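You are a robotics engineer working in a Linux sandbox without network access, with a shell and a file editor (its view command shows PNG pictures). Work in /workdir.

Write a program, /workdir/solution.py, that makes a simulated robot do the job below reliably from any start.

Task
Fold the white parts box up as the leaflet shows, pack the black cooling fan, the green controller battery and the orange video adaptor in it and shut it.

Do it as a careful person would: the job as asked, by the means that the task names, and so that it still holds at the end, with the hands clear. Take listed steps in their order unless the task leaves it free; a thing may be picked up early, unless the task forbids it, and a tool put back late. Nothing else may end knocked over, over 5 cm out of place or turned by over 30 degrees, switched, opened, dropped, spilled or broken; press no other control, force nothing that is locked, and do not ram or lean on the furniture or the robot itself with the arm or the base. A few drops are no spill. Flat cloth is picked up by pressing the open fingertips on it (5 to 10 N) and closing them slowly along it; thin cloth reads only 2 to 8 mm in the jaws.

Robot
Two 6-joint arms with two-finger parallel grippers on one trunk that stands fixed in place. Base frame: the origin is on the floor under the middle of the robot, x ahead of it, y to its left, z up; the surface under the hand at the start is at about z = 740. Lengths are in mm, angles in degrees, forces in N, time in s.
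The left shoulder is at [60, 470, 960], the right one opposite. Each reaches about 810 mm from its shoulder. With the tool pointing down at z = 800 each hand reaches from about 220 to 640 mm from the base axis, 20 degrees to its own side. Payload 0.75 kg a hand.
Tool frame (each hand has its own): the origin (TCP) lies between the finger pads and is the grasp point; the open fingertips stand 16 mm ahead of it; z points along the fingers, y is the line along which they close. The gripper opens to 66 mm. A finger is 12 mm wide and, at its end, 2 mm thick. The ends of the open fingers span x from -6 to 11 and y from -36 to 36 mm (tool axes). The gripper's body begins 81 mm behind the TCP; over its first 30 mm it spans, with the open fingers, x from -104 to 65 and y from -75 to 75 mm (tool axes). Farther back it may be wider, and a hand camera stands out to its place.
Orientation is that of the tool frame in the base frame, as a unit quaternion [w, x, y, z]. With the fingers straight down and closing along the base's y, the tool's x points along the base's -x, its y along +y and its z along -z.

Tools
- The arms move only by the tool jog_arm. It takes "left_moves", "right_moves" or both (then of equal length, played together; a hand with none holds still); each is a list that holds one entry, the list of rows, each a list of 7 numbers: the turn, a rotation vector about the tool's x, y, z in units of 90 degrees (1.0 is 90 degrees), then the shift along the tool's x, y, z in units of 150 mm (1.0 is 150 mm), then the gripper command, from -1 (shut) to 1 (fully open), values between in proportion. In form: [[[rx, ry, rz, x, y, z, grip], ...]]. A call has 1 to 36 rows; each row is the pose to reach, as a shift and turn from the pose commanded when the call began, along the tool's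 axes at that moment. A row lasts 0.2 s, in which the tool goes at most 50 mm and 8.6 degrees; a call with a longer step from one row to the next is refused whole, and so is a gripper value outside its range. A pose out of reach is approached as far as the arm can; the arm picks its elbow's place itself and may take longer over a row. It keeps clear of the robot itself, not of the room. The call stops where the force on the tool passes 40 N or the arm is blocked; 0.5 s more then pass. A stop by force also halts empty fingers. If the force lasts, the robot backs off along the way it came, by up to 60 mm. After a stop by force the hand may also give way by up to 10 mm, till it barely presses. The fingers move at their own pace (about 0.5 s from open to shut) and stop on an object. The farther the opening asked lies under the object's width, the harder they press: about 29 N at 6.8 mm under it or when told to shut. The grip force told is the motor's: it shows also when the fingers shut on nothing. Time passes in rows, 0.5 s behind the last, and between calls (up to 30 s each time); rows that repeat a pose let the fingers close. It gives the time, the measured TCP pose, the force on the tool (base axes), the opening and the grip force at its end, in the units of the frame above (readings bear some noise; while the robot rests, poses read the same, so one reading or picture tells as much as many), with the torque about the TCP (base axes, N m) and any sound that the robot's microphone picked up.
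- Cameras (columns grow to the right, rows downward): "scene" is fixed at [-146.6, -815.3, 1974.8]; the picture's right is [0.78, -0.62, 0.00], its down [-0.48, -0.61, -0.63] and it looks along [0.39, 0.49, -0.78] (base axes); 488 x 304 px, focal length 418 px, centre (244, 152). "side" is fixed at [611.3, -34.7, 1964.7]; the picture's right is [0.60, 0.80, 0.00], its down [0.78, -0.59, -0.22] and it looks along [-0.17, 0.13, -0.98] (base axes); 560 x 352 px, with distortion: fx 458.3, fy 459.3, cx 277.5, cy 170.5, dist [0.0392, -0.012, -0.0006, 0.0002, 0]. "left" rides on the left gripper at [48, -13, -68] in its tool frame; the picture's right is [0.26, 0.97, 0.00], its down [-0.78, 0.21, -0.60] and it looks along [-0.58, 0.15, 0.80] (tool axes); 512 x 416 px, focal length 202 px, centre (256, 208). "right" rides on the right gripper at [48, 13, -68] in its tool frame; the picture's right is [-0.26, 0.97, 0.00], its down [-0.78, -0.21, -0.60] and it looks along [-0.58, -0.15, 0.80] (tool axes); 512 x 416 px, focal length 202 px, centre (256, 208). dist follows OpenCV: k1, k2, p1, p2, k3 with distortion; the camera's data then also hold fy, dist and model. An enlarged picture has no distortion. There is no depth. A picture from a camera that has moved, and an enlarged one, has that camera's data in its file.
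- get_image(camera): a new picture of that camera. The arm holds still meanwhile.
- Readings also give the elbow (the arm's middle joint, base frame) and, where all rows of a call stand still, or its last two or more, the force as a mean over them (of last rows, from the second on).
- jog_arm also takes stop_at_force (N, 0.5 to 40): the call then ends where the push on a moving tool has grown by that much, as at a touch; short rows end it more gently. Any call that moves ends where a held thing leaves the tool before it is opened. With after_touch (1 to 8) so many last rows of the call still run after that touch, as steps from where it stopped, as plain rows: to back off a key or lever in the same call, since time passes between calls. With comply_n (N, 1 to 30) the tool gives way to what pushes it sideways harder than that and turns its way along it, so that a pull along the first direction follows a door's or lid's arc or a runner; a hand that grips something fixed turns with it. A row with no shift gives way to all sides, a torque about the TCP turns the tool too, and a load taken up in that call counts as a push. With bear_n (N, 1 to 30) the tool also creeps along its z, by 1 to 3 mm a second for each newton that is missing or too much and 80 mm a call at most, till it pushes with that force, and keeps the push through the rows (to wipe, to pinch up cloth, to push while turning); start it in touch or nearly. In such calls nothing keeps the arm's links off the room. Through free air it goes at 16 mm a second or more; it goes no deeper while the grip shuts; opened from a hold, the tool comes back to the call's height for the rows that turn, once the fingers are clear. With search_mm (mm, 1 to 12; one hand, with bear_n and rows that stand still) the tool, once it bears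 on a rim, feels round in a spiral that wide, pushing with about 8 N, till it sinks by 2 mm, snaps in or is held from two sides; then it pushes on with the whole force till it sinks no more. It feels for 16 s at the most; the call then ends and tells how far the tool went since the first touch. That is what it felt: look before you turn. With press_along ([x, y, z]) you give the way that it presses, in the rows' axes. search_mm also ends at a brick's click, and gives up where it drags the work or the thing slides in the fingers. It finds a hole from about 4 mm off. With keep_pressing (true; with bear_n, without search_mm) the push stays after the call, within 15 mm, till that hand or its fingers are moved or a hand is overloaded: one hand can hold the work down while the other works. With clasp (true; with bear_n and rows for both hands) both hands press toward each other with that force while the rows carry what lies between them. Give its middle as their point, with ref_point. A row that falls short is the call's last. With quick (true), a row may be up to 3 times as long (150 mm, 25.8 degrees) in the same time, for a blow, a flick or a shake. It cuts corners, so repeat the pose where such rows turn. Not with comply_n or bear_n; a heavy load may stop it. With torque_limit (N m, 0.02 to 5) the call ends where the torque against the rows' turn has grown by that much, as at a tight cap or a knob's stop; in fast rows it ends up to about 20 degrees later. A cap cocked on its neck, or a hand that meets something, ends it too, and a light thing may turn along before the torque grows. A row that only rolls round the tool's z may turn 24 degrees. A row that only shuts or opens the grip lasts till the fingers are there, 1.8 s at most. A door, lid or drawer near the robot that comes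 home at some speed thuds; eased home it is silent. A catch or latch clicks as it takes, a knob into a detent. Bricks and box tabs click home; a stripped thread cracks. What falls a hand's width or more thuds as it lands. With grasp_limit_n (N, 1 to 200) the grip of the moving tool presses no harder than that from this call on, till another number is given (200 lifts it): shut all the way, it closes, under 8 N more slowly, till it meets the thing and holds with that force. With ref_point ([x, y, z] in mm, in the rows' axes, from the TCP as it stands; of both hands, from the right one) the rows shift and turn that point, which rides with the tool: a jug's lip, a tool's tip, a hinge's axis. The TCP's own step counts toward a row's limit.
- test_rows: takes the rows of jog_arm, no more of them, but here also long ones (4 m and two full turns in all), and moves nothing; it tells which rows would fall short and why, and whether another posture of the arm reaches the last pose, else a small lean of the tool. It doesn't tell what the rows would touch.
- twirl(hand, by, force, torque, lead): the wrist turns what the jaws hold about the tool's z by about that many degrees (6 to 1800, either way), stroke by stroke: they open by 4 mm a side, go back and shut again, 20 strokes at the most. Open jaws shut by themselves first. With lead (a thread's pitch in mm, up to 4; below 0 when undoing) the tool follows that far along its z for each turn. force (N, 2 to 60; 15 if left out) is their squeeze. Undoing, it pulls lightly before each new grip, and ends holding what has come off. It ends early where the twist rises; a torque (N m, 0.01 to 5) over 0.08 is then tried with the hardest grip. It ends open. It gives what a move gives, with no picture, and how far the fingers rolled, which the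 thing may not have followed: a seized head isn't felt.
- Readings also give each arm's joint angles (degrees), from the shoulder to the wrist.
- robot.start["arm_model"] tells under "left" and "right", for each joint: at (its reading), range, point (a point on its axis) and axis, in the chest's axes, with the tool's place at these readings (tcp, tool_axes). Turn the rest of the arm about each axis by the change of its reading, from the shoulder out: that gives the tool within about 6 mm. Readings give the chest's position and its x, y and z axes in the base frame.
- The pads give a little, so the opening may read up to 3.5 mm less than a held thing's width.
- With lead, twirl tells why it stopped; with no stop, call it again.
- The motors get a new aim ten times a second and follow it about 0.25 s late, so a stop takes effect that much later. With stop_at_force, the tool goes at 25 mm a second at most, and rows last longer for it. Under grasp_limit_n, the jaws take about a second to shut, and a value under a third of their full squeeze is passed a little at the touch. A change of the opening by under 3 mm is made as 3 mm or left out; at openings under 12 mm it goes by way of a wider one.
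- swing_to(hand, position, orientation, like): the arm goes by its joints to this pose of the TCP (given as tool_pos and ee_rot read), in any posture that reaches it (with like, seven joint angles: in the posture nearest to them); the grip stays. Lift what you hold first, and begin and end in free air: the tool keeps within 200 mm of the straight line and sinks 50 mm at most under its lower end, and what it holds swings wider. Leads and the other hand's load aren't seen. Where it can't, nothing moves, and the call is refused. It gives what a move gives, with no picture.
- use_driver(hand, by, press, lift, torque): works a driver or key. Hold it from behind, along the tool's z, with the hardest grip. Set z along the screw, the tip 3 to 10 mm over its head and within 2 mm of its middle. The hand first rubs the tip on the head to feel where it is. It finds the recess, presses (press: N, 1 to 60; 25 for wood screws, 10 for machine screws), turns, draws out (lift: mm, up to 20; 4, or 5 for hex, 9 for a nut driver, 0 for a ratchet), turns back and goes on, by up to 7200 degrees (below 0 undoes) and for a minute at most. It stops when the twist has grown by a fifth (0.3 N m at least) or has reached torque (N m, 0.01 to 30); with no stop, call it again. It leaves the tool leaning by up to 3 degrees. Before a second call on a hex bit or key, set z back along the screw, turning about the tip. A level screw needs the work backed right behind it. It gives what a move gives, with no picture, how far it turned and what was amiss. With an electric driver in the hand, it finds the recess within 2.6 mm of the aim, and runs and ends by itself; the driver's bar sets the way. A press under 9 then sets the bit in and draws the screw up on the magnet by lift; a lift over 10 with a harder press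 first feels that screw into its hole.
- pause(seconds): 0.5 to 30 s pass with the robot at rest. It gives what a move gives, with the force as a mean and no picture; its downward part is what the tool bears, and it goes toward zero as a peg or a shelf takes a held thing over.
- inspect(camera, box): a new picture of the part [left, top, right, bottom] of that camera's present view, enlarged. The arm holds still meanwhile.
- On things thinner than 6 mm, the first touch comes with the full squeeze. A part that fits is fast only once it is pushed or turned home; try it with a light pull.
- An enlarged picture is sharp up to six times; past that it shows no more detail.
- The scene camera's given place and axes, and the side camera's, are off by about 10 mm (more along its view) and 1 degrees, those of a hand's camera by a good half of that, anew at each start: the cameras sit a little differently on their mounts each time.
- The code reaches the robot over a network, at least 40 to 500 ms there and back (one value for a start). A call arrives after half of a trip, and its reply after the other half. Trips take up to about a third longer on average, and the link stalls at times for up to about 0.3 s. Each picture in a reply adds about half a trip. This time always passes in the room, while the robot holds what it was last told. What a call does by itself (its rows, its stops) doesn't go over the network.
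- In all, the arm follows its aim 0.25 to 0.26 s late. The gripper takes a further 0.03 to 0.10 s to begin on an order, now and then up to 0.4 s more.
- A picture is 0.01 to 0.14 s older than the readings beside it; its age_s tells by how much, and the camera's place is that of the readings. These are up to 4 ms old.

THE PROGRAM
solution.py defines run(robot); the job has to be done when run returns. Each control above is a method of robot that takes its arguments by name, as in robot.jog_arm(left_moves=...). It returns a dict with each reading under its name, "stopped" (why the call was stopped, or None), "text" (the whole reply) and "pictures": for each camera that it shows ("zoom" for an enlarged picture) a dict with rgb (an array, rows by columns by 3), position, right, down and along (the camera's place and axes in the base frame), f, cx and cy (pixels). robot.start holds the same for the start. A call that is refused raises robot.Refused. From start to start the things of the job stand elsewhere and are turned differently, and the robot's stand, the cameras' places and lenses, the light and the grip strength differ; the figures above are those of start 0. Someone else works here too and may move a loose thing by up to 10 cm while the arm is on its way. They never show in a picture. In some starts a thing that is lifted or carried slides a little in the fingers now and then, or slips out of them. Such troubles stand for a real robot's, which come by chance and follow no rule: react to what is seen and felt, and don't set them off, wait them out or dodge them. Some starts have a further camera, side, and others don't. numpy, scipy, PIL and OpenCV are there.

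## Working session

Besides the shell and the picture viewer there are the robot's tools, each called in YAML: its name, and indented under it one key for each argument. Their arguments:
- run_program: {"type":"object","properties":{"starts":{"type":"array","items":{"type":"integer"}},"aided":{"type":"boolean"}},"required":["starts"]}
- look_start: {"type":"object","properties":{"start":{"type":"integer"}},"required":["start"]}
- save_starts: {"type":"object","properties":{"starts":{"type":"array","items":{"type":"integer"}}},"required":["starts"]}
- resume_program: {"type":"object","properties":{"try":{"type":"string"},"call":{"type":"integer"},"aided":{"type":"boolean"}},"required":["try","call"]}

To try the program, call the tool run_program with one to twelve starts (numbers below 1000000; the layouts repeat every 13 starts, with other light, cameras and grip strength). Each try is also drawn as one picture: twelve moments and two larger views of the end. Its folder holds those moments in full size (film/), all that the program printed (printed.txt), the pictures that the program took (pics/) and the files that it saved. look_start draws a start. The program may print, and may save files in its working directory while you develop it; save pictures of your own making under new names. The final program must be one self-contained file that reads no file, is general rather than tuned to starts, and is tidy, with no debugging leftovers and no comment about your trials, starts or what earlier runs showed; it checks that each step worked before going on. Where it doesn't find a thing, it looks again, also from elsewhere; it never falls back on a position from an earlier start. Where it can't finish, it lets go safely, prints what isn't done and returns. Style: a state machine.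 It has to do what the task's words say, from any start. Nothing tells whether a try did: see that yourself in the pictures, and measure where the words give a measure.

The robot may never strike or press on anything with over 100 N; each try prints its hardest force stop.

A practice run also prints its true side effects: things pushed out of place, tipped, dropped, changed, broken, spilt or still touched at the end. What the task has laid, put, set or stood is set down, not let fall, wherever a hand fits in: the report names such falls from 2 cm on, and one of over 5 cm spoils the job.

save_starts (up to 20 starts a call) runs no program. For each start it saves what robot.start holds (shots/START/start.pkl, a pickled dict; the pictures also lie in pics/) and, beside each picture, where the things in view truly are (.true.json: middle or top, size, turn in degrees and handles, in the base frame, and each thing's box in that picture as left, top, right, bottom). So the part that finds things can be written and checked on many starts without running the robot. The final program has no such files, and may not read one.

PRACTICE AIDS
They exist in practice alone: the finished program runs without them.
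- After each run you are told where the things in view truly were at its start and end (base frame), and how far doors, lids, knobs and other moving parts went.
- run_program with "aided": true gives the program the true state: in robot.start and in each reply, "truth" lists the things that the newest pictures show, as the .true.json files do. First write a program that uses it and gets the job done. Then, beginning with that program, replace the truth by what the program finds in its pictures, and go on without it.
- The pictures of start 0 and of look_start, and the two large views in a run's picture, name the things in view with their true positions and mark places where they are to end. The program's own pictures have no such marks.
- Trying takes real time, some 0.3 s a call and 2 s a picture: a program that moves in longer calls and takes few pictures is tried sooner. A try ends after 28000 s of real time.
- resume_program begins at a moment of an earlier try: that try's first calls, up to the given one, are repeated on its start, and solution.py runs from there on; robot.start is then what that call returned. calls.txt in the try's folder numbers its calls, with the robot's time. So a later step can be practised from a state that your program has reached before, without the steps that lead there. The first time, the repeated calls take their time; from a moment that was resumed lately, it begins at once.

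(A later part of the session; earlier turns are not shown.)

```bash
cd /workdir && cat src/d_arm.py
```

```text
# ---------------------------------------------------------------- the arms

TIP = vec(2, 0, 16)                                 # between the fingertips, in the tool's axes
OPEN = 66.0
STIFFNESS = vec(65, 265, 255, 85, 150, 30)          # of each joint, N m per radian
SAG = vec(0, 0.137, 0.11, 0.6, 0.3, 0)              # degrees per N m of the arm's weight
FRICTION = vec(0.09, 0.29, 0.24, 0.18, 0.22, 0.2)   # degrees, without load
MOST_FELT = 30.0                                    # force and friction together stay well under the robot's stop
STAND_FRONT, STAND_TOP, BASE_RADIUS = 187.0, 840.0, 120.0
TABLE_END = 475.0
GUARD = np.array([(0, 0, -19, 35), (0, 32, -73, 32), (0, -32, -73, 32), (-75, 0, -113, 29)])    # kept off the robot


def hand_spheres(side, opening):
    """The hand as spheres (x, y, z, radius) in the tool's axes: the fingers first."""
    spheres = [(x, k * (opening / 2 + y), z, r) for k in (-1, 1)
               for x, y, z, r in ((2, 1, 12, 4), (2, 4, 2, 6), (1, 8, -12, 9), (0, 14, -30, 13), (-3, 21, -55, 19))]
    spheres += [(x, y, -103, 22) for x in (-12, 8) for y in (-55, -28, 0, 28, 55)]
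    spheres += [(-50, 0, -120, 20), (-80, 0, -108, 28), (53, -13 * side, -75, 16), (35, -8 * side, -98, 10),
                (0, 0, -140, 30), (0, 0, -175, 30)]
    return np.array(spheres, float)


def gap(a, b):
    return (np.linalg.norm(a[:, None, :3] - b[:, :3], axis=2) - a[:, None, 3] - b[:, 3]).min()


class Arm:
    """One arm: what it reads, where it truly is, and what it has been told."""

    def __init__(self, name, start):
        self.name, self.side = name, 1 if name == 'left' else -1
        self.chain = self.true = Chain(start['arm_model'][name], np.array(start['chest position']))
        self.read(start)
        view = View(start['pictures'][name])
        self.mount = (view.place - self.reading[0]) @ self.reading[1], self.reading[1].T @ view.axes
        self.sightings, self.error, self.open_view = [], np.zeros(18), view
        self.grip, self.heading, self.command = float(np.clip(self.opening, 0, OPEN)), np.zeros(6), self.reading
        self.stay()

    def read(self, reply):
        self.reading = np.array(reply[self.name + '_tool_pos']), from_quat(reply[self.name + '_ee_rot'])
        self.q = self.chain.solve(*self.reading, np.array(reply[self.name + '_joint angles'])[Chain.JOINTS])[0]
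        self.force = np.array(reply[self.name + '_force'])
        self.opening, self.squeeze = reply[self.name + '_opening'], reply[self.name + '_grasp_force']

    def stay(self):
        """Takes the measured pose as the commanded one."""
        self.goal_q, self.push, self.trim = self.q.copy(), np.zeros(3), np.zeros(6)

    def at(self, point=TIP):
        p, R = self.true.pose(self.q)
        return p + R @ point

    @property
    def axes(self):
        return self.true.pose(self.q)[1]

    def goal(self, point=TIP):
        p, R = self.true.pose(self.goal_q)
        return p + R @ point

    @property
    def goal_axes(self):
        return self.true.pose(self.goal_q)[1]

    def camera(self, q, chain=None):
        p, R = (chain or self.true).pose(q)
        return p + R @ self.mount[0], R @ self.mount[1]

    def foreseen(self, q):
        """A view from that posture, which tells where things would show and what the open fingers would hide."""
        view = copy.copy(self.open_view)
        view.place, view.axes = self.camera(q)
        return view

    def spheres(self, q, opening=OPEN):
        p, R, joints, _ = self.true.links(q)
        hand = hand_spheres(self.side, opening)
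        links = [(*(joints[a] + (joints[b] - joints[a]) * t), r)
                 for a, b, r in ((1, 2, 38), (2, 4, 33)) for t in np.linspace(0.2, 1, 8)]
        return np.vstack([np.c_[hand[:, :3] @ R.T + p, hand[:, 3]], links])

    def posture(self, tip, R):
        """The joint angles that reach this pose with room to spare, or None."""
        q = self.true.estimate(tip - R @ TIP, R)
        if self.true.margin(q) > 0:
            q, miss = self.true.solve(tip - R @ TIP, R, q)
            if miss < 0.1 and self.true.margin(q) > 1.5 and q[4] > 5:
                return q
        return None

    def give(self, q):
        """By how many degrees each joint gives for a newton at the fingertips, along each axis of the room."""
        p, R, joints, axes = self.true.links(q)
        return np.degrees(np.cross(axes, p + R @ TIP - joints) / 1000 / STIFFNESS[:, None])

    def sag(self, q):
        """By how many degrees each joint gives under the arm's weight."""
        p, R, joints, axes = self.true.links(q)
        masses = ((0.69, joints[2], 2), (0.58, joints[4], 4), (0.8, p - 110 * R[:, 2], 6))
        return SAG * 9.81e-3 * sum(mass * np.cross(axes, point - joints)[:, 2] * (np.arange(6) < count)
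                                   for mass, point, count in masses)

    def aim(self, q, push):
        """The joint command that brings the soft arm to q and makes it push with that force."""
        self.heading = np.clip(self.heading + (q - self.goal_q) / 0.08, -1, 1)
        self.goal_q, self.push = q, push
        axes, give = self.true.links(q)[3], self.give(q)
        sag, bend = self.sag(q), give @ push
        rub = (FRICTION + np.abs(0.5 * sag + 0.2 * bend)) * self.heading
        if np.any(push):
            wrench = np.c_[give, np.degrees(axes / STIFFNESS[:, None]) * 0.1]
            felt = push + np.linalg.solve(wrench.T @ wrench + 1e-5 * np.eye(6), wrench.T @ rub)[:3]
            along = felt @ unit(push)
            rub -= give @ unit(push) * max(0, along - np.sqrt(max(MOST_FELT ** 2 - felt @ felt + along ** 2, 200)))
        return q + sag + bend + rub + self.trim


class Path:
    """Rows of a fifth of a second for one arm, from its present goal on."""

    def __init__(self, arm):
        self.arm, self.rows = arm, []
        self.q, self.grip, self.push = arm.goal_q, arm.grip, arm.push

    def to(self, place=None, axes=None, grip=None, push=None, point=TIP, speed=120, turn=30, rows=1):
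        """Takes that point of the tool straight to the place, while the tool turns to the axes."""
        p, R = self.arm.true.pose(self.q)
        start, first_grip, first_push = p + R @ point, self.grip, self.push
        shift = np.zeros(3) if place is None else place - start
        spin = np.zeros(3) if axes is None else rotvec(R.T @ axes)
        self.grip = first_grip if grip is None else float(np.clip(grip, 0, OPEN))
        self.push = first_push if push is None else np.asarray(push, float)
        count = max(rows, int(np.ceil(max(np.linalg.norm(shift) / speed, np.linalg.norm(spin) / turn,
                                          np.linalg.norm(self.push - first_push) / 40) * 5 - 1e-3)))
        for share in np.arange(1, count + 1) / count:
            now = R @ from_rotvec(spin * share)
            self.q, miss = self.arm.true.solve(start + shift * share - now @ point, now, self.q)
            if miss > 1 or self.arm.true.margin(self.q) < 0.5:
                raise Unreachable(f'the {self.arm.name} arm cannot reach {np.round(start + shift * share)}')
            self.rows.append((self.q, first_grip + (self.grip - first_grip) * share,
                              first_push + (self.push - first_push) * share))
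        return self

    def swing(self, goal):
        """Goes to these joint angles, all joints together."""
        shares = np.linspace(0, 1, 41)
        poses = [self.arm.true.pose(self.q + (goal - self.q) * share) for share in shares]
        steps = [max(np.linalg.norm(p1 - p0) / 40, np.linalg.norm(rotvec(R0.T @ R1)) / 7.8, np.abs(goal - self.q).max() / 560)
                 for (p0, R0), (p1, R1) in zip(poses, poses[1:])]
        lengths = np.r_[0, np.cumsum(steps)]
        for share in np.interp(np.linspace(0, lengths[-1], int(lengths[-1]) + 2)[1:], lengths, shares):
            self.rows.append((self.q + (goal - self.q) * share, self.grip, self.push))
        self.q = self.rows[-1][0]
        return self

    def by(self, shift, **options):
        p, R = self.arm.true.pose(self.q)
        return self.to(p + R @ TIP + shift, **options)

    def wait(self, seconds):
        return self.to(rows=int(round(seconds * 5)))


class Rig:
    """Both arms and the cameras."""

    def __init__(self, robot):
        self.robot, self.random = robot, np.random.default_rng(0)
        self.box, self.doubts, self.items, self.clicks = Box(440, 120, 0), {}, {}, 0
        self.caution = 0.0          # more room to plan for, once the robot has found a pose out of reach
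        self.far_limit = 620.0      # what stands at the back of the table begins beyond this
        self.left, self.right = self.arms = Arm('left', robot.start), Arm('right', robot.start)
        for arm in self.arms:
            self.restate(arm)

    def other(self, arm):
        return self.right if arm is self.left else self.left

    def call(self, tool, **arguments):
        try:
            reply = getattr(self.robot, tool)(**arguments)
        except self.robot.Refused as refusal:
            raise Failed(f'{tool} was refused: {refusal}')
        self.clicks += sum(heard.count('click') for heard in re.findall('heard:(.*)', reply['text']))
        if 'left_tool_pos' in reply:
            for arm in self.arms:
                arm.read(reply)
        return reply

    def play(self, path, **options):
        """Plays the path. What shifts between the jaws as the card folds is no reason to stop."""
        arm, waiting = path.arm, list(path.rows)
        while waiting:
            (p0, R0), rows = arm.command, []
            for q, arm.grip, push in waiting[:36]:
                p, R = arm.chain.pose(arm.aim(q, push))
                spin = rotvec(arm.command[1].T @ R)
                R = arm.command[1] @ from_rotvec(spin * min(1, 8.5 / (np.linalg.norm(spin) + 1e-9)))
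                p = arm.command[0] + (p - arm.command[0]) * min(1, 49 / (np.linalg.norm(p - arm.command[0]) + 1e-9))
                arm.command = p, R
                rows.append([*(rotvec(R0.T @ R) / 90).tolist(), *((p - p0) @ R0 / 150).tolist(), arm.grip / 33 - 1])
            reply = self.call('jog_arm', **{arm.name + '_moves': [rows]}, **options)
            shifted = re.search(r'in row (\d+).*held thing left', reply['stopped'] or '')
            short = max(map(float, re.findall(r'short by ([\d.]+) mm', reply['text'])), default=0)
            if reply['stopped']:
                self.restate(self.other(arm))
                self.go(self.other(arm))
            if reply['stopped'] or 'out of reach' in reply['text']:
                self.restate(arm)
            if reply['stopped'] and not shifted:
                arm.stay()
                raise Stopped(reply['stopped'])
            if short > 8:
                arm.stay()
                self.caution = min(self.caution + 5, 15)
                raise Failed('a pose was out of reach')
            waiting = waiting[max(1, int(shifted[1]) - 1) if shifted else 36:]

    def restate(self, arm):
        """Makes the commanded pose known again: the rows of a move count from it, and no reading tells it."""
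        arm.command = arm.chain.pose(arm.q + arm.sag(arm.q))
        self.call('swing_to', hand=arm.name, position=arm.command[0].tolist(), orientation=to_quat(arm.command[1]),
                  like=np.insert(arm.q, 2, 0).tolist())

    def go(self, arm, place=None, axes=None, **options):
        self.play(Path(arm).to(place, axes, **options))

    def insist(self, arm, tolerance=1.2, most=12.0):
        """Commands the soft arm beyond its goal, by no more than so many millimetres, till it truly stands there."""
        for _ in range(4):
            if np.linalg.norm(arm.at() - arm.goal()) < tolerance:
                return True
            arm.trim = arm.trim + 0.7 * (arm.goal_q - arm.q)
            p, R = arm.true.pose(arm.goal_q + arm.trim)
            arm.trim *= min(1, most / np.linalg.norm(p + R @ TIP - arm.goal()))
            self.go(arm, rows=2)
        return np.linalg.norm(arm.at() - arm.goal()) < 2 * tolerance

    def pause(self, seconds):
        self.call('pause', seconds=seconds)

    def picture(self, camera):
        return self.call('get_image', camera=camera)['pictures'][camera]

    def view(self, arm):
        picture = self.picture(arm.name)
        return View(picture, *arm.camera(arm.q))

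    def room_gap(self, arm, p, R):
        """How far the hand, in each of these poses, keeps from the stand, the arm's own base and the leaflet."""
        spheres, shoulder = np.r_[GUARD, hand_spheres(arm.side, 40)[10:]], arm.true.points[1]
        x, y, z = np.moveaxis(p[..., None, :] + spheres[:, :3] @ np.swapaxes(R, -1, -2), -1, 0)
        robot = np.minimum(np.hypot(np.maximum(x - STAND_FRONT, 0), np.maximum(z - STAND_TOP, 0)),
                           np.hypot(x - shoulder[0], y - shoulder[1]) - BASE_RADIUS) - spheres[:, 3]
        leaflet = self.far_limit + 0.35 * (z - TABLE) - x - spheres[:, 3]
        return np.minimum(robot.min(-1) - 6, leaflet[..., len(GUARD):].min(-1))

    def clearance(self, arm, q, things, opening=None):
        """How far the arm keeps from the room, the things on the table and the other arm."""
        spheres, other = arm.spheres(q, opening or arm.grip), self.other(arm)
        hand = spheres[:-16]
        return min((hand[:, 2] - hand[:, 3]).min() - TABLE - 18, self.room_gap(arm, *arm.true.pose(q)),
                   gap(spheres, other.spheres(other.goal_q, other.grip)) - 15, gap(hand, things))

    def travel(self, arm, q):
        """Goes through free air to these joint angles, by way of higher poses where the direct way is not clear."""
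        things = self.box.spheres()
        need = min(15, self.clearance(arm, arm.goal_q, things) - 2, self.clearance(arm, q, things) - 2)

        def raised(start, lift):
            p, R = arm.true.pose(start)
            toward = unit((arm.true.points[1] - p) * (1, 1, 0)) if p[0] > 400 else np.zeros(3)
            return arm.true.solve(p + lift * (Z + toward / 3), R, start)[0]

        for up, down in ((0, 0), (70, 0), (0, 70), (70, 70), (150, 70), (70, 150), (150, 150), (230, 230)):
            route = [arm.goal_q] + [raised(arm.goal_q, up)] * bool(up) + [raised(q, down)] * bool(down) + [q]
            if all(arm.true.margin(b) > 1 and self.clearance(arm, a + (b - a) * share, things) >= need
                   for a, b in zip(route, route[1:]) for share in np.linspace(0, 1, 2 + int(np.abs(b - a).max() / 5))):
                path, arm.trim = Path(arm), np.zeros(6)
                for stop in route[1:]:
                    path.swing(stop)
                return self.play(path)
        raise Unreachable(f'the {arm.name} arm has no clear way')

    def reach(self, arm, tip, axes):
        q = arm.posture(tip, axes)
        if q is None:
            raise Unreachable(f'the {arm.name} arm cannot reach {np.round(tip)}')
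        self.travel(arm, q)

    def park(self, arm):
        spot = vec(320, 520 * arm.side, TABLE + 270)
        if np.linalg.norm(arm.goal() - spot) > 15:
            self.reach(arm, spot, frame(-Z, Y))

    def open(self, arm):
        if arm.grip < OPEN:
            self.play(Path(arm).to(grip=OPEN).wait(0.4), grasp_limit_n=200)
```

```bash
cd /workdir && cat src/f_stage.py src/g_fold.py
```

```text
# ---------------------------------------------------------------- bringing the box within reach

STRETCH = 555.0     # with its wrist farther out than this, an arm is too straight to work well
FULL_STRETCH = 572.0
CELL = vec(15, 15, 5)
LATTICE = np.stack(np.meshgrid(np.arange(240, 616, 15.0), np.arange(-105, 466, 15.0), np.arange(0, 360, 5.0),
                               indexing='ij'), -1)

# One way to do a part of a job: the arm, how it goes about it, and its poses in the box's axes. Where both arms work,
# side is the way, in those axes, that has to point to this arm's side. A job lists the ways for each of its parts.
Way = collections.namedtuple('Way', 'arm how poses side stretch', defaults=[None, STRETCH])


def in_box_axes(steps):
    return [(tip - Z * TABLE, axes) for tip, axes, *_ in steps]


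def feasible(rig, way, places):
    """For each place (x, y, yaw) of the box: whether the arm can go through the poses."""
    arm, turns = way.arm, Rotation.from_euler('z', places[:, 2:], degrees=True).as_matrix()
    middles, live, last = np.c_[places[:, :2], np.full(len(places), TABLE)], np.arange(len(places)), None
    if way.side is not None:
        live = live[(turns @ way.side)[:, 1] * arm.side > 0.7]
    for tip, axes in way.poses:
        if not len(live):
            break
        tips, R = middles[live] + turns[live] @ tip, turns[live] @ axes
        tools = tips - R @ TIP
        q = arm.true.estimate(tools, R, way.stretch - rig.caution / 3)
        good = (arm.true.margin(q) > 5) & (q[:, 4] > 14) & (np.abs(q[:, 5]) < 162)
        good &= ((tips[:, 1] < TABLE_END - 30) | (tip[2] > 15)) & (tips[:, 0] < rig.far_limit + 5)
        good &= rig.room_gap(arm, tools, R) > 6 + rig.caution
        if last is not None:
            good &= np.abs(q - last).max(1) < 100
        live, last = live[good], q[good]
    return np.isin(np.arange(len(places)), live)


def suits(rig, job, among):
    """Those of these places on the lattice at which the job can be done."""
    for part in job:
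        done = np.zeros_like(among)
        for way in part:
            left = among & ~done
            if left.any():
                done[left] = feasible(rig, way, LATTICE[left])
        among = done
    return among


def footprint(box, job=()):
    """The outline, in its own axes, of the box and of the room that the fingers need for the job."""
    tips = [tip[:2] + 36 * rot(Z, angle)[:2, 0] for part in job for tip, _ in part[0].poses if tip[2] < 40
            for angle in range(0, 360, 90)]
    return cv2.convexHull(np.float32([*box.placed(0, 0, 0).spheres()[:, :2], *tips]))[:, 0]


def distance_to(item, outline, places):
    """For each place of the box: how far the thing's middle lies outside that outline."""
    (x, y), yaw = np.moveaxis(item.middle[:2] - places[..., :2], -1, 0), places[..., 2]
    normals, extents = convex(outline)
    return (np.stack([x * cos(yaw) + y * sin(yaw), y * cos(yaw) - x * sin(yaw)], -1) @ normals.T - extents).max(-1)


def on_free_table(rig):
    """The places on the lattice at which the box lies clear of the stand and of what stands round the work place."""
    def extent(places):
        (u, v), yaw = footprint(rig.box).T, places[..., 2:]
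        x, y = places[..., :1] + u * cos(yaw) - v * sin(yaw), places[..., 1:2] + u * sin(yaw) + v * cos(yaw)
        return np.stack([-x.min(-1), x.max(-1), -y.min(-1), places[..., 1]], -1)

    limits = np.maximum((-STAND_FRONT - 10, rig.far_limit - 5, 190, TABLE_END - 80), extent(rig.box.place) + 2)
    return (extent(LATTICE) <= limits).all(-1)


def cell(places):
    index = np.round((places - LATTICE[0, 0, 0]) / CELL).astype(int)
    index[..., 2] %= LATTICE.shape[2]
    return tuple(np.moveaxis(np.clip(index, 0, np.array(LATTICE.shape[:3]) - 1), -1, 0))


def shrunk(mask, axes=(0, 1, 2)):
    return np.all([np.roll(mask, step, axis) for axis in axes for step in (-1, 1)], 0) & mask


def spread_costs(costs, moves):
    """For each place on the lattice: the least sum of the way to another place and the cost there.
    moves: for each step (axis, sign) on the lattice, the places from which it can be taken."""
    before = None
    while not np.array_equal(costs, before):
        before = costs
        for (axis, sign), able in moves.items():
            costs = np.where(able, np.minimum(costs, np.roll(costs, -sign, axis) + (15, 15, 10)[axis]), costs)
    return costs


def clear_of_box(box, arm, tip, axes):
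    """Whether the gripper's body keeps clear of the box."""
    body = hand_spheres(arm.side, 40)[10:]
    return gap(np.c_[tip + (body[:, :3] - TIP) @ axes.T, body[:, 3]], box.spheres()) > 0


def holds(rig):
    """The ways to slide the box: pinching a wall that stands (how is None), or else pushing at an edge (how is the
    way of the push)."""
    box, found = rig.box.placed(0, 0, 0), []
    frames = box.frames()
    for (name, u), v, hand in itertools.product((('side+', 111), ('side-', -111)), (0, -35, 35), (1, -1)):
        if 45 < box.angle[name] < 115:
            found.append((None, frames[name][0] @ (u, v, CARD / 2) + frames[name][1], frame(-Z, X * hand)))
    edges = (('side+', (131, 44), X), ('side-', (-131, 44), -X), ('flap', (0, 301), Y), ('inner', (0, -171), -Y))
    for (name, point, out), lean, hand in itertools.product(edges * (not found), (0, -20, 20, -40, 40), (1, -1)):
        rim = frames[name][0] @ (*point, CARD) + frames[name][1] - Z * TABLE
        tip = rim * (1, 1, 0) + out * (5 + rim[2] * np.tan(np.radians(max(lean + 15, 0)))) + Z * 5 * sin(abs(lean))
        found.append((-out, tip + Z * TABLE, frame(out * sin(lean) - Z * cos(lean), np.cross(Z, out) * hand)))
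    return [Way(arm, how, in_box_axes([(tip, axes), (tip + Z * 50, axes)]), None, STRETCH if how is None else FULL_STRETCH - 6)
            for how, tip, axes in found for arm in rig.arms if clear_of_box(box, arm, tip, axes)]


def skim(rig, arm, end):
    """Feels for the table, and takes the fingertips to that place just over it, so that they do not drag."""
    rig.go(arm, push=-7 * Z, rows=2)
    start = arm.goal() + Z * np.clip((arm.at() - arm.goal())[2] + 1.2, -2, 5)
    rig.go(arm, start, push=np.zeros(3), rows=2)
    for place in np.linspace(start, vec(*end[:2], start[2]), 2 + int(np.linalg.norm(end - start) / 12))[1:]:
        arm.trim = arm.trim + 0.6 * (arm.goal_q - arm.q)
        rig.go(arm, place, speed=35)


def slide_box(rig, hold, place):
    arm, (tip, axes), start, end = hold.arm, hold.poses[0], rig.box, rig.box.placed(*place)
    rig.park(rig.other(arm))
    if hold.how is None:
        hover(rig, arm, start.at(*tip) + Z * 50, start.axes @ axes)
        rig.play(Path(arm).to(grip=38).to(rig.box.at(*tip), speed=80).to(grip=0, rows=2).wait(0.4).by(Z * 2), grasp_limit_n=200)
        path = Path(arm).to(end.at(*tip) + Z * 2, end.axes @ axes, speed=70, turn=15).wait(0.2)
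        path.to(end.at(*tip), grip=30, rows=3).wait(0.4)
        rig.doubts = {name: (end.angle[name] - 4, 92) for name in ('side+', 'side-') if tip[0] * PANELS[name][1][0] > 0}
    else:
        behind = start.at(*tip - 10 * hold.how)
        hover(rig, arm, behind + Z * 50, start.axes @ axes)
        rig.play(Path(arm).to(grip=54).to(behind + Z * 5, speed=80).to(behind, speed=25))
        skim(rig, arm, end.at(*tip + 3 * hold.how))
        path = Path(arm).by(end.axes @ hold.how * -8, rows=2)
    rig.box = end
    rig.play(path.by(Z * 50))
    survey(rig, arm)


def best_slide(rig, grasps, costs):
    """The straight slide that lowers the cost most, as the hold and the box's new place; or None.
    grasps: each hold with the places on the lattice at which it works."""
    here, slides = rig.box.place, []
    better = costs < costs[cell(here)] - 25
    for hold, works in grasps:
        moves, left = LATTICE[better & works] - here, costs[better & works]
        moves[:, 2] = wrap(moves[:, 2])
        good = np.ones(len(moves), bool)
        if hold.how is not None:
            way = rig.box.axes @ hold.how
            straight = way * np.maximum(moves @ way, 0)[:, None]
            good, moves = (np.abs(moves - straight) <= (9, 9, 2.5)).all(1), straight
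        for share in np.linspace(0.05, 1, 20):
            good &= works[cell(here + moves * share)] | (np.abs(moves * share) < CELL).all(1)
        score = left[good] + 0.5 * np.abs(moves[good] * (1, 1, 2)).sum(1)
        slides += [(score[i], hold, moves[good][i]) for i in np.argsort(score)[:5]]
    for _, hold, move in sorted(slides, key=lambda slide: slide[0]):
        if feasible(rig, hold, here + move * np.linspace(0, 1, 13)[:, None]).all():
            return hold, here + move
    return None


def plan_slide(rig, job, later):
    """What to do next to get the box to where the job can be done with room to spare, and the later ones too if
    that may be: the things to clear away first, and the slide (None if nothing is better than staying)."""
    here, free = rig.box.place, on_free_table(rig)
    near = np.all(np.abs(wrap(LATTICE - here, vec(1e4, 1e4, 360))) <= CELL * (1, 1, 0.5), -1)
    fits = still = suits(rig, job, free)
    roomy = shrunk(fits, (0, 1))
    goals = np.where(fits, 1000 - 450 * roomy - 200 * shrunk(roomy, (0, 1)) - 250 * shrunk(fits) - 100 * shrunk(shrunk(fits)), np.inf)
    for other in later:
        still = suits(rig, other, still)
        goals += 120 * ~still + 120 * ~shrunk(still)
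    grasps = [(hold, suits(rig, [[hold]], free | near)) for hold in holds(rig)]
    moves = {(axis, sign): np.any([works for hold, works in grasps if hold.how is None or sign * (rig.box.axes @ hold.how)[axis] > 0.7]
                                  + [np.zeros_like(free)], 0) for axis in range(3) for sign in (-1, 1)}
    loose, sliding, working = loose_items(rig), footprint(rig.box), footprint(rig.box, job)
    passing = {item: near | (distance_to(item, sliding, LATTICE) > min(50, distance_to(item, sliding, here))) for item in loose}
    staying = {item: distance_to(item, working, LATTICE) > 42 for item in loose}
    best = np.inf, None, None, None
    for count in range(len(loose) + 1):
        for cleared in itertools.combinations(loose, count):
            if goals.min() + 450 * count < best[0]:
                through, at = (np.all([free | near] + [masks[item] for item in loose if item not in cleared], 0)
                               for masks in (passing, staying))
                costs = spread_costs(np.where(at, goals, np.inf), {step: able & through for step, able in moves.items()})
                best = min(best, (costs[cell(here)] + 450 * count, cleared, costs, through), key=lambda plan: plan[0])
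    _, cleared, costs, through = best
    if costs is None:
        raise Failed('there is no place for the box where it can be worked on')
    return cleared, best_slide(rig, [(hold, works & through) for hold, works in grasps
                                     if feasible(rig, hold, here[None])[0]], costs)


def loose_items(rig):
    return [item for item in rig.items.values() if not item.inside(rig.box)]


def ways_here(rig, job, slack=0.0):
    """The ways to do the job's parts, if the box lies right for it even when it shifts by that much; else None."""
    places = rig.box.place + slack * np.array([(0, 0, 0), (1, 0, 0.15), (-1, 0, -0.15), (0, 1, -0.15), (0, -1, 0.15)])
    ways = [next((way for way in part if feasible(rig, way, places).all()), None) for part in job]
    room = all(distance_to(item, footprint(rig.box, job), places).min() > 30 for item in loose_items(rig))
    return ways if room and all(ways) else None


def stage(rig, job, later=()):
    """Slides the box, if need be, to where the job can be done. Gives the way to do each of its parts."""
    for attempt in range(12):
        ways = ways_here(rig, job, 9) or (attempt == 0 and ways_here(rig, job, 3))
        if ways:
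            return ways
        cleared, slide = plan_slide(rig, job, later)
        if cleared:
            clear_away(rig, min(cleared, key=lambda item: item.middle[1]).name)
        elif slide:
            slide_box(rig, *slide)
        else:
            break
    ways = ways_here(rig, job, 3) or ways_here(rig, job)
    if not ways:
        raise Failed('the box cannot be brought to where it can be worked on')
    return ways


def hover(rig, arm, tip, axes):
    """Takes the hand to that pose over its work, and checks from there where the box lies."""
    rig.reach(arm, tip, axes)
    before = rig.box
    fit = fit_box(rig.view(arm), before, {}, 0, 0)
    if fit.count > 50 and fit.share > 0.66:
        rig.box = before.placed(*fit.box.place)
    else:
        survey(rig, arm)
        if np.abs(rig.box.place - before.place).max() > 6:
            raise Failed('the box has been moved')
        rig.reach(arm, tip, axes)


# ---------------------------------------------------------------- folding at a crease that lies on the table

INNER, OUTER = -1, 1        # the finger toward the middle of the box, and the other one
FLARE = 0.08                # a finger's inner face leans outward by this slope
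CRANK = 42.0                # the most that the hand leans over the box
DRAW = 0.25
STEEP = 32.0                # from this angle on, a flap's edge slides up a closing finger
LENGTHS = {'side+': 44.5, 'side-': 44.5, 'wing+': 37.1, 'wing-': 37.1, 'flap': 36.5,
           'front': 45.1, 'top': 6.7, 'inner': 42.6}


class Crease:
    """A crease that lies on the table, as a frame to work in: outward from it, and height. A positive tilt leans the
    hand over the box."""

    def __init__(self, box, name, hand=1, lean=0.0):
        _, crease, way, _ = PANELS[name]
        self.box, self.name, self.hand, self.lean = box, name, hand, lean
        self.angle = max(0, box.folded(name))
        self.room = 3.5 if name == 'inner' and self.angle < 50 else 27.0 if self.angle < 50 else 45.0
        self.out = box.axes @ (*way, 0)
        self.origin = box.at(*crease)

    def at(self, out, height):
        return self.origin + self.out * out + Z * height

    def axes(self, tilt):
        upright = frame(self.out * sin(tilt) - Z * cos(tilt), self.hand * (self.out * cos(tilt) + Z * sin(tilt)))
        return upright @ rot(Y, self.lean)

    def finger(self, which, opening):
        return TIP + Y * self.hand * which * opening / 2

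    def pose(self, which, place, tilt, opening):
        """The hand's pose that has the tip of that finger at the place."""
        return place + self.axes(tilt) @ (TIP - self.finger(which, opening)), self.axes(tilt)

    def profile(self, angle):
        """The outer face of what hangs on the crease, folded by that angle: points (outward, height)."""
        riders = {name: self.box.angle[name] for name in ('top', 'inner') if self.name == 'front'}
        start, heading, points = vec(0, CARD / 2), 0.0, []
        for name, bend in {self.name: angle, **riders}.items():
            heading += bend
            way, face = vec(cos(heading), sin(heading)), vec(sin(heading), -cos(heading)) * CARD / 2
            points += [start + face + way * length for length in np.linspace(0, LENGTHS[name], 90)]
            start = start + way * LENGTHS[name]
        return np.array(points)

    def seen_by_hand(self, angle, inside, tilt):
        """With the inner fingertip on the card so far inside the crease: for each point of the profile the opening
        at which the outer finger meets it, and how far up that finger."""
        points = self.profile(angle) - (-inside, CARD)
        up = points @ (-sin(tilt), cos(tilt))
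        return points @ (cos(tilt), sin(tilt)) - FLARE * np.maximum(up, 0), up

    def opening(self, angle, inside, tilt):
        across, up = self.seen_by_hand(angle, inside, tilt)
        return across[up >= min(0, up.max() - 1)].max()

    def rolling(self, inside, tilt, most):
        """The angles, tilts and openings by which the flap goes up without sliding on the outer finger."""
        across, up = self.seen_by_hand(self.angle, inside, tilt)
        point, tilts = across.argmax(), np.arange(tilt, most + 0.1, 0.5)
        steps = []
        for angle in np.arange(self.angle, 180, 2.0):
            seen = np.array([self.seen_by_hand(angle, inside, now) for now in tilts])[:, :, point]
            best = np.abs(seen[:, 1] - up[point]).argmin()
            steps.append((angle, tilts[best], seen[best, 0]))
            if best == len(tilts) - 1 or angle - tilts[best] > 70:
                break
        return np.array(steps)


def flap_job(rig, name):
    def poses(hand):
        crease = Crease(Box(0, 0, 0), name, hand)
        steps = ((18, 95, 0, OPEN), (18, 0, -5, OPEN), (18, 0, CRANK / 2, OPEN), (18, 0, CRANK, 55), (27, 0, CRANK, 15))
        return in_box_axes(crease.pose(INNER, crease.at(-inside, height), *rest) for inside, height, *rest in steps)

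    return [[Way(arm, hand, poses(hand)) for arm in rig.arms for hand in (1, -1)]]


def heel(tilt):
    """How high a fingertip's inner edge stands when the finger leans on the card by that tilt."""
    return Z * 2.6 * (max(tilt, 0) / 45) ** 2.6


def come_down(rig, arm, crease, out, height, tilt, opening):
    """Brings the outer fingertip down to that place from above the flap."""
    above = crease.profile(crease.angle)[:, 1].max() + 14
    rig.play(Path(arm).to(*crease.pose(OUTER, crease.at(out, above), tilt, opening), grip=opening)
             .to(*crease.pose(OUTER, crease.at(out, height), tilt, opening), speed=70))


def land_level(rig, arm, crease):
    """Sets the open fingers down, one on the card and one just over the table outside its edge, and levels them by
    touch. Gives the hand's tilt."""
    inner, outer, level = crease.finger(INNER, OPEN), crease.finger(OUTER, OPEN), -np.degrees(CARD / OPEN)
    profile = crease.profile(crease.angle)
    out = profile[:, 0].max() + 4
    come_down(rig, arm, crease, out, 6, level - 2, OPEN)
    if crease.name == 'front':
        out = (profile[:, 0] - FLARE * profile[:, 1]).max()
        rig.go(arm, *crease.pose(OUTER, crease.at(out - 1, 6), level - 2, OPEN), rows=2)
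    rig.play(Path(arm).by(-6 * Z, speed=25).to(push=-14 * Z).wait(0.2))
    table = arm.at(outer)[2] - TABLE
    rig.play(Path(arm).to(*crease.pose(OUTER, crease.at(out, table + 2.3), level + 2, OPEN), rows=3).wait(0.2))
    card = arm.at(inner)[2] - TABLE
    tilt = np.degrees((table + 0.2 - card) / OPEN)
    for _ in range(3):
        rig.play(Path(arm).to(*crease.pose(INNER, crease.at(out - OPEN, card), tilt, OPEN), rows=2))
        gap = arm.at(outer)[2] - arm.at(inner)[2] + card - table
        if abs(gap - 0.15) < 0.2:
            break
        tilt -= np.degrees((gap - 0.15) / OPEN)
    rig.note('level', table, card - CARD, 'gap', gap)
    if crease.name == 'inner':
        opening = LENGTHS['inner'] + crease.room
        tilt *= OPEN / opening
        rig.play(Path(arm).to(grip=OPEN - 8).to(*crease.pose(INNER, crease.at(-crease.room, card), tilt, opening), grip=opening,
                                                 push=-9 * Z, rows=6).wait(0.4))
        rig.log('drawn', arm); rig.slip(arm, crease)
    return tilt


def land(rig, arm, crease):
    """Sets the hand down astride the raised flap, its inner finger on the card. The outer finger nudges the flap
    first, which lines the box up with the hand. Gives how far inside the crease the inner finger stands."""
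    profile = crease.profile(crease.angle)
    edge = (profile[:, 0] - FLARE * profile[:, 1]).max() + 0.3
    opening = min(OPEN, edge + crease.room)
    come_down(rig, arm, crease, profile[:, 0].max() + 7, CARD + 3, 0, min(OPEN, opening + 20))
    rig.play(Path(arm).to(*crease.pose(OUTER, crease.at(edge - 4, CARD + 3), 0, opening), grip=opening, rows=4))
    crease.origin += crease.out * ((arm.at(crease.finger(OUTER, opening)) - crease.origin) @ crease.out - edge)
    rig.log('nudged', arm); rig.slip(arm, crease)
    rig.play(Path(arm).to(*crease.pose(OUTER, crease.at(edge, CARD), 0, opening), rows=2).to(push=-14 * Z))
    rig.play(Path(arm).by(Z * np.clip((arm.at() - arm.goal())[2], -2, 2)))
    return opening - edge


def bearing(crease, tilt):
    """The push on the pinning finger. A leaning finger slips, so the hand then draws the box inward too, and the
    table's friction holds it against the other finger."""
    return -(18 + tilt / 8) * (Z + crease.out * np.clip(tilt / 50, 0, 0.1 if crease.name == 'inner' else DRAW))


def let_go(rig, arm, crease):
    """Lets the flap spring back against the opening hand, and lifts the hand off."""
    first, tilt = arm.opening, np.degrees(np.arcsin(arm.axes[:, 2] @ crease.out))
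    pin = arm.at(crease.finger(INNER, first)) - heel(tilt)
    path = Path(arm).to(grip=first).to(*crease.pose(INNER, pin + heel(tilt), tilt, first), push=-8 * Z)
    for share in np.linspace(0, 1, 7)[1:]:
        now, opening = tilt + (min(tilt, 15) - tilt) * share, first + (OPEN - first) * min(1, 1.3 * share)
        path.to(*crease.pose(INNER, pin + heel(now), now, opening), grip=opening)
    rig.play(path.by(Z * 75, push=np.zeros(3)), grasp_limit_n=200)
    rig.log('released', arm)


def scoop(rig, arm, crease, squeeze, seconds):
    """Lifts a flap that lies low: one finger pins the card, and the other takes the flap's edge up by friction as
    the hand leans over."""
    tilt = 0.0
    if crease.angle < 9:
        tilt = land_level(rig, arm, crease)
    else:
        land(rig, arm, crease)
    pinning = crease.finger(INNER, arm.grip)
    rig.play(Path(arm).to(push=bearing(crease, 0)).to(grip=0), grasp_limit_n=squeeze)
    rig.log('closed', arm)
    if crease.name == 'front':
        crease.box.angle['inner'] = max(crease.box.angle['inner'], 88 - crease.box.angle['top'])
    inside = arm.opening + 1 - crease.opening(crease.angle, 0, -3)
    if inside > 0:
        pin = arm.at(crease.finger(INNER, arm.opening))
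        pin[2], path = arm.goal(pinning)[2], Path(arm)
        steps = crease.rolling(inside, tilt, CRANK)
        for now in np.linspace(tilt, steps[-1, 1], int((steps[-1, 1] - tilt) / 4) + 2)[1:]:
            opening = np.interp(now, steps[:, 1], steps[:, 2])
            path.to(*crease.pose(INNER, pin + heel(now), now, opening), push=bearing(crease, now))
        rig.play(path.wait(seconds))
        rig.note('planned', steps[-1], 'inside', inside); rig.slip(arm, crease)
        rig.log('cranked', arm)
    let_go(rig, arm, crease)


def fold_over(rig, arm, crease, goal, most, seconds):
    """Folds a flap that stands well off the table on to the goal: one finger pins the card, and the other closes on
    the flap while the hand leans over, to that tilt at most."""
    inside = land(rig, arm, crease)
    pin, path = arm.goal(crease.finger(INNER, arm.grip)), Path(arm).to(push=bearing(crease, 0))
    for angle in np.linspace(crease.angle, goal, int((goal - crease.angle) / 5) + 4):
        tilt = np.interp(angle, (max(crease.angle, goal - 55), goal), (0, most))
        opening = crease.opening(angle, inside, tilt)
        path.to(*crease.pose(INNER, pin + heel(tilt), tilt, opening), grip=opening - 1.5, push=bearing(crease, tilt))
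    with contextlib.suppress(Stopped):
        rig.play(path.wait(0.6))
    rig.note('planned', goal, 'inside', inside, 'w', opening)
    rig.log('folded', arm); rig.slip(arm, crease)
    rig.pause(seconds)
    let_go(rig, arm, crease)


def fold_flap(rig, name, goal, lean, later):
    """One stroke toward folding a flap so far that it rests where it should; tells whether it went to the goal."""
    (arm, hand, *_), = stage(rig, flap_job(rig, name), later)
    rig.park(rig.other(arm))
    crease = Crease(rig.box, name, hand)
    hover(rig, arm, crease.at(10, 95), crease.axes(0))
    crease = Crease(rig.box.placed(*rig.box.place), name, hand)
    rig.log(f'--- {name} {arm.name} {hand} at {crease.angle:.0f}')
    whole = crease.angle >= (50 if goal > 110 else STEEP)
    highest = 0.66 * goal + 6 if whole else 76
    rig.doubts = {name: (max(0, crease.angle - 20), highest), **({'inner': rig.box.folded('inner') + vec(-8, 10)} if name == 'front' else {})}
    if crease.angle < STEEP:
        scoop(rig, arm, crease, *((11, 1) if crease.angle < 9 else (8, 4)))
    else:
        fold_over(rig, arm, crease, *((goal, lean, 2) if whole else (105, 24, 1)))
    rig.box.fold(name, highest - 18 if crease.angle >= STEEP else crease.angle + 20)
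    survey(rig, arm)
    return whole
```

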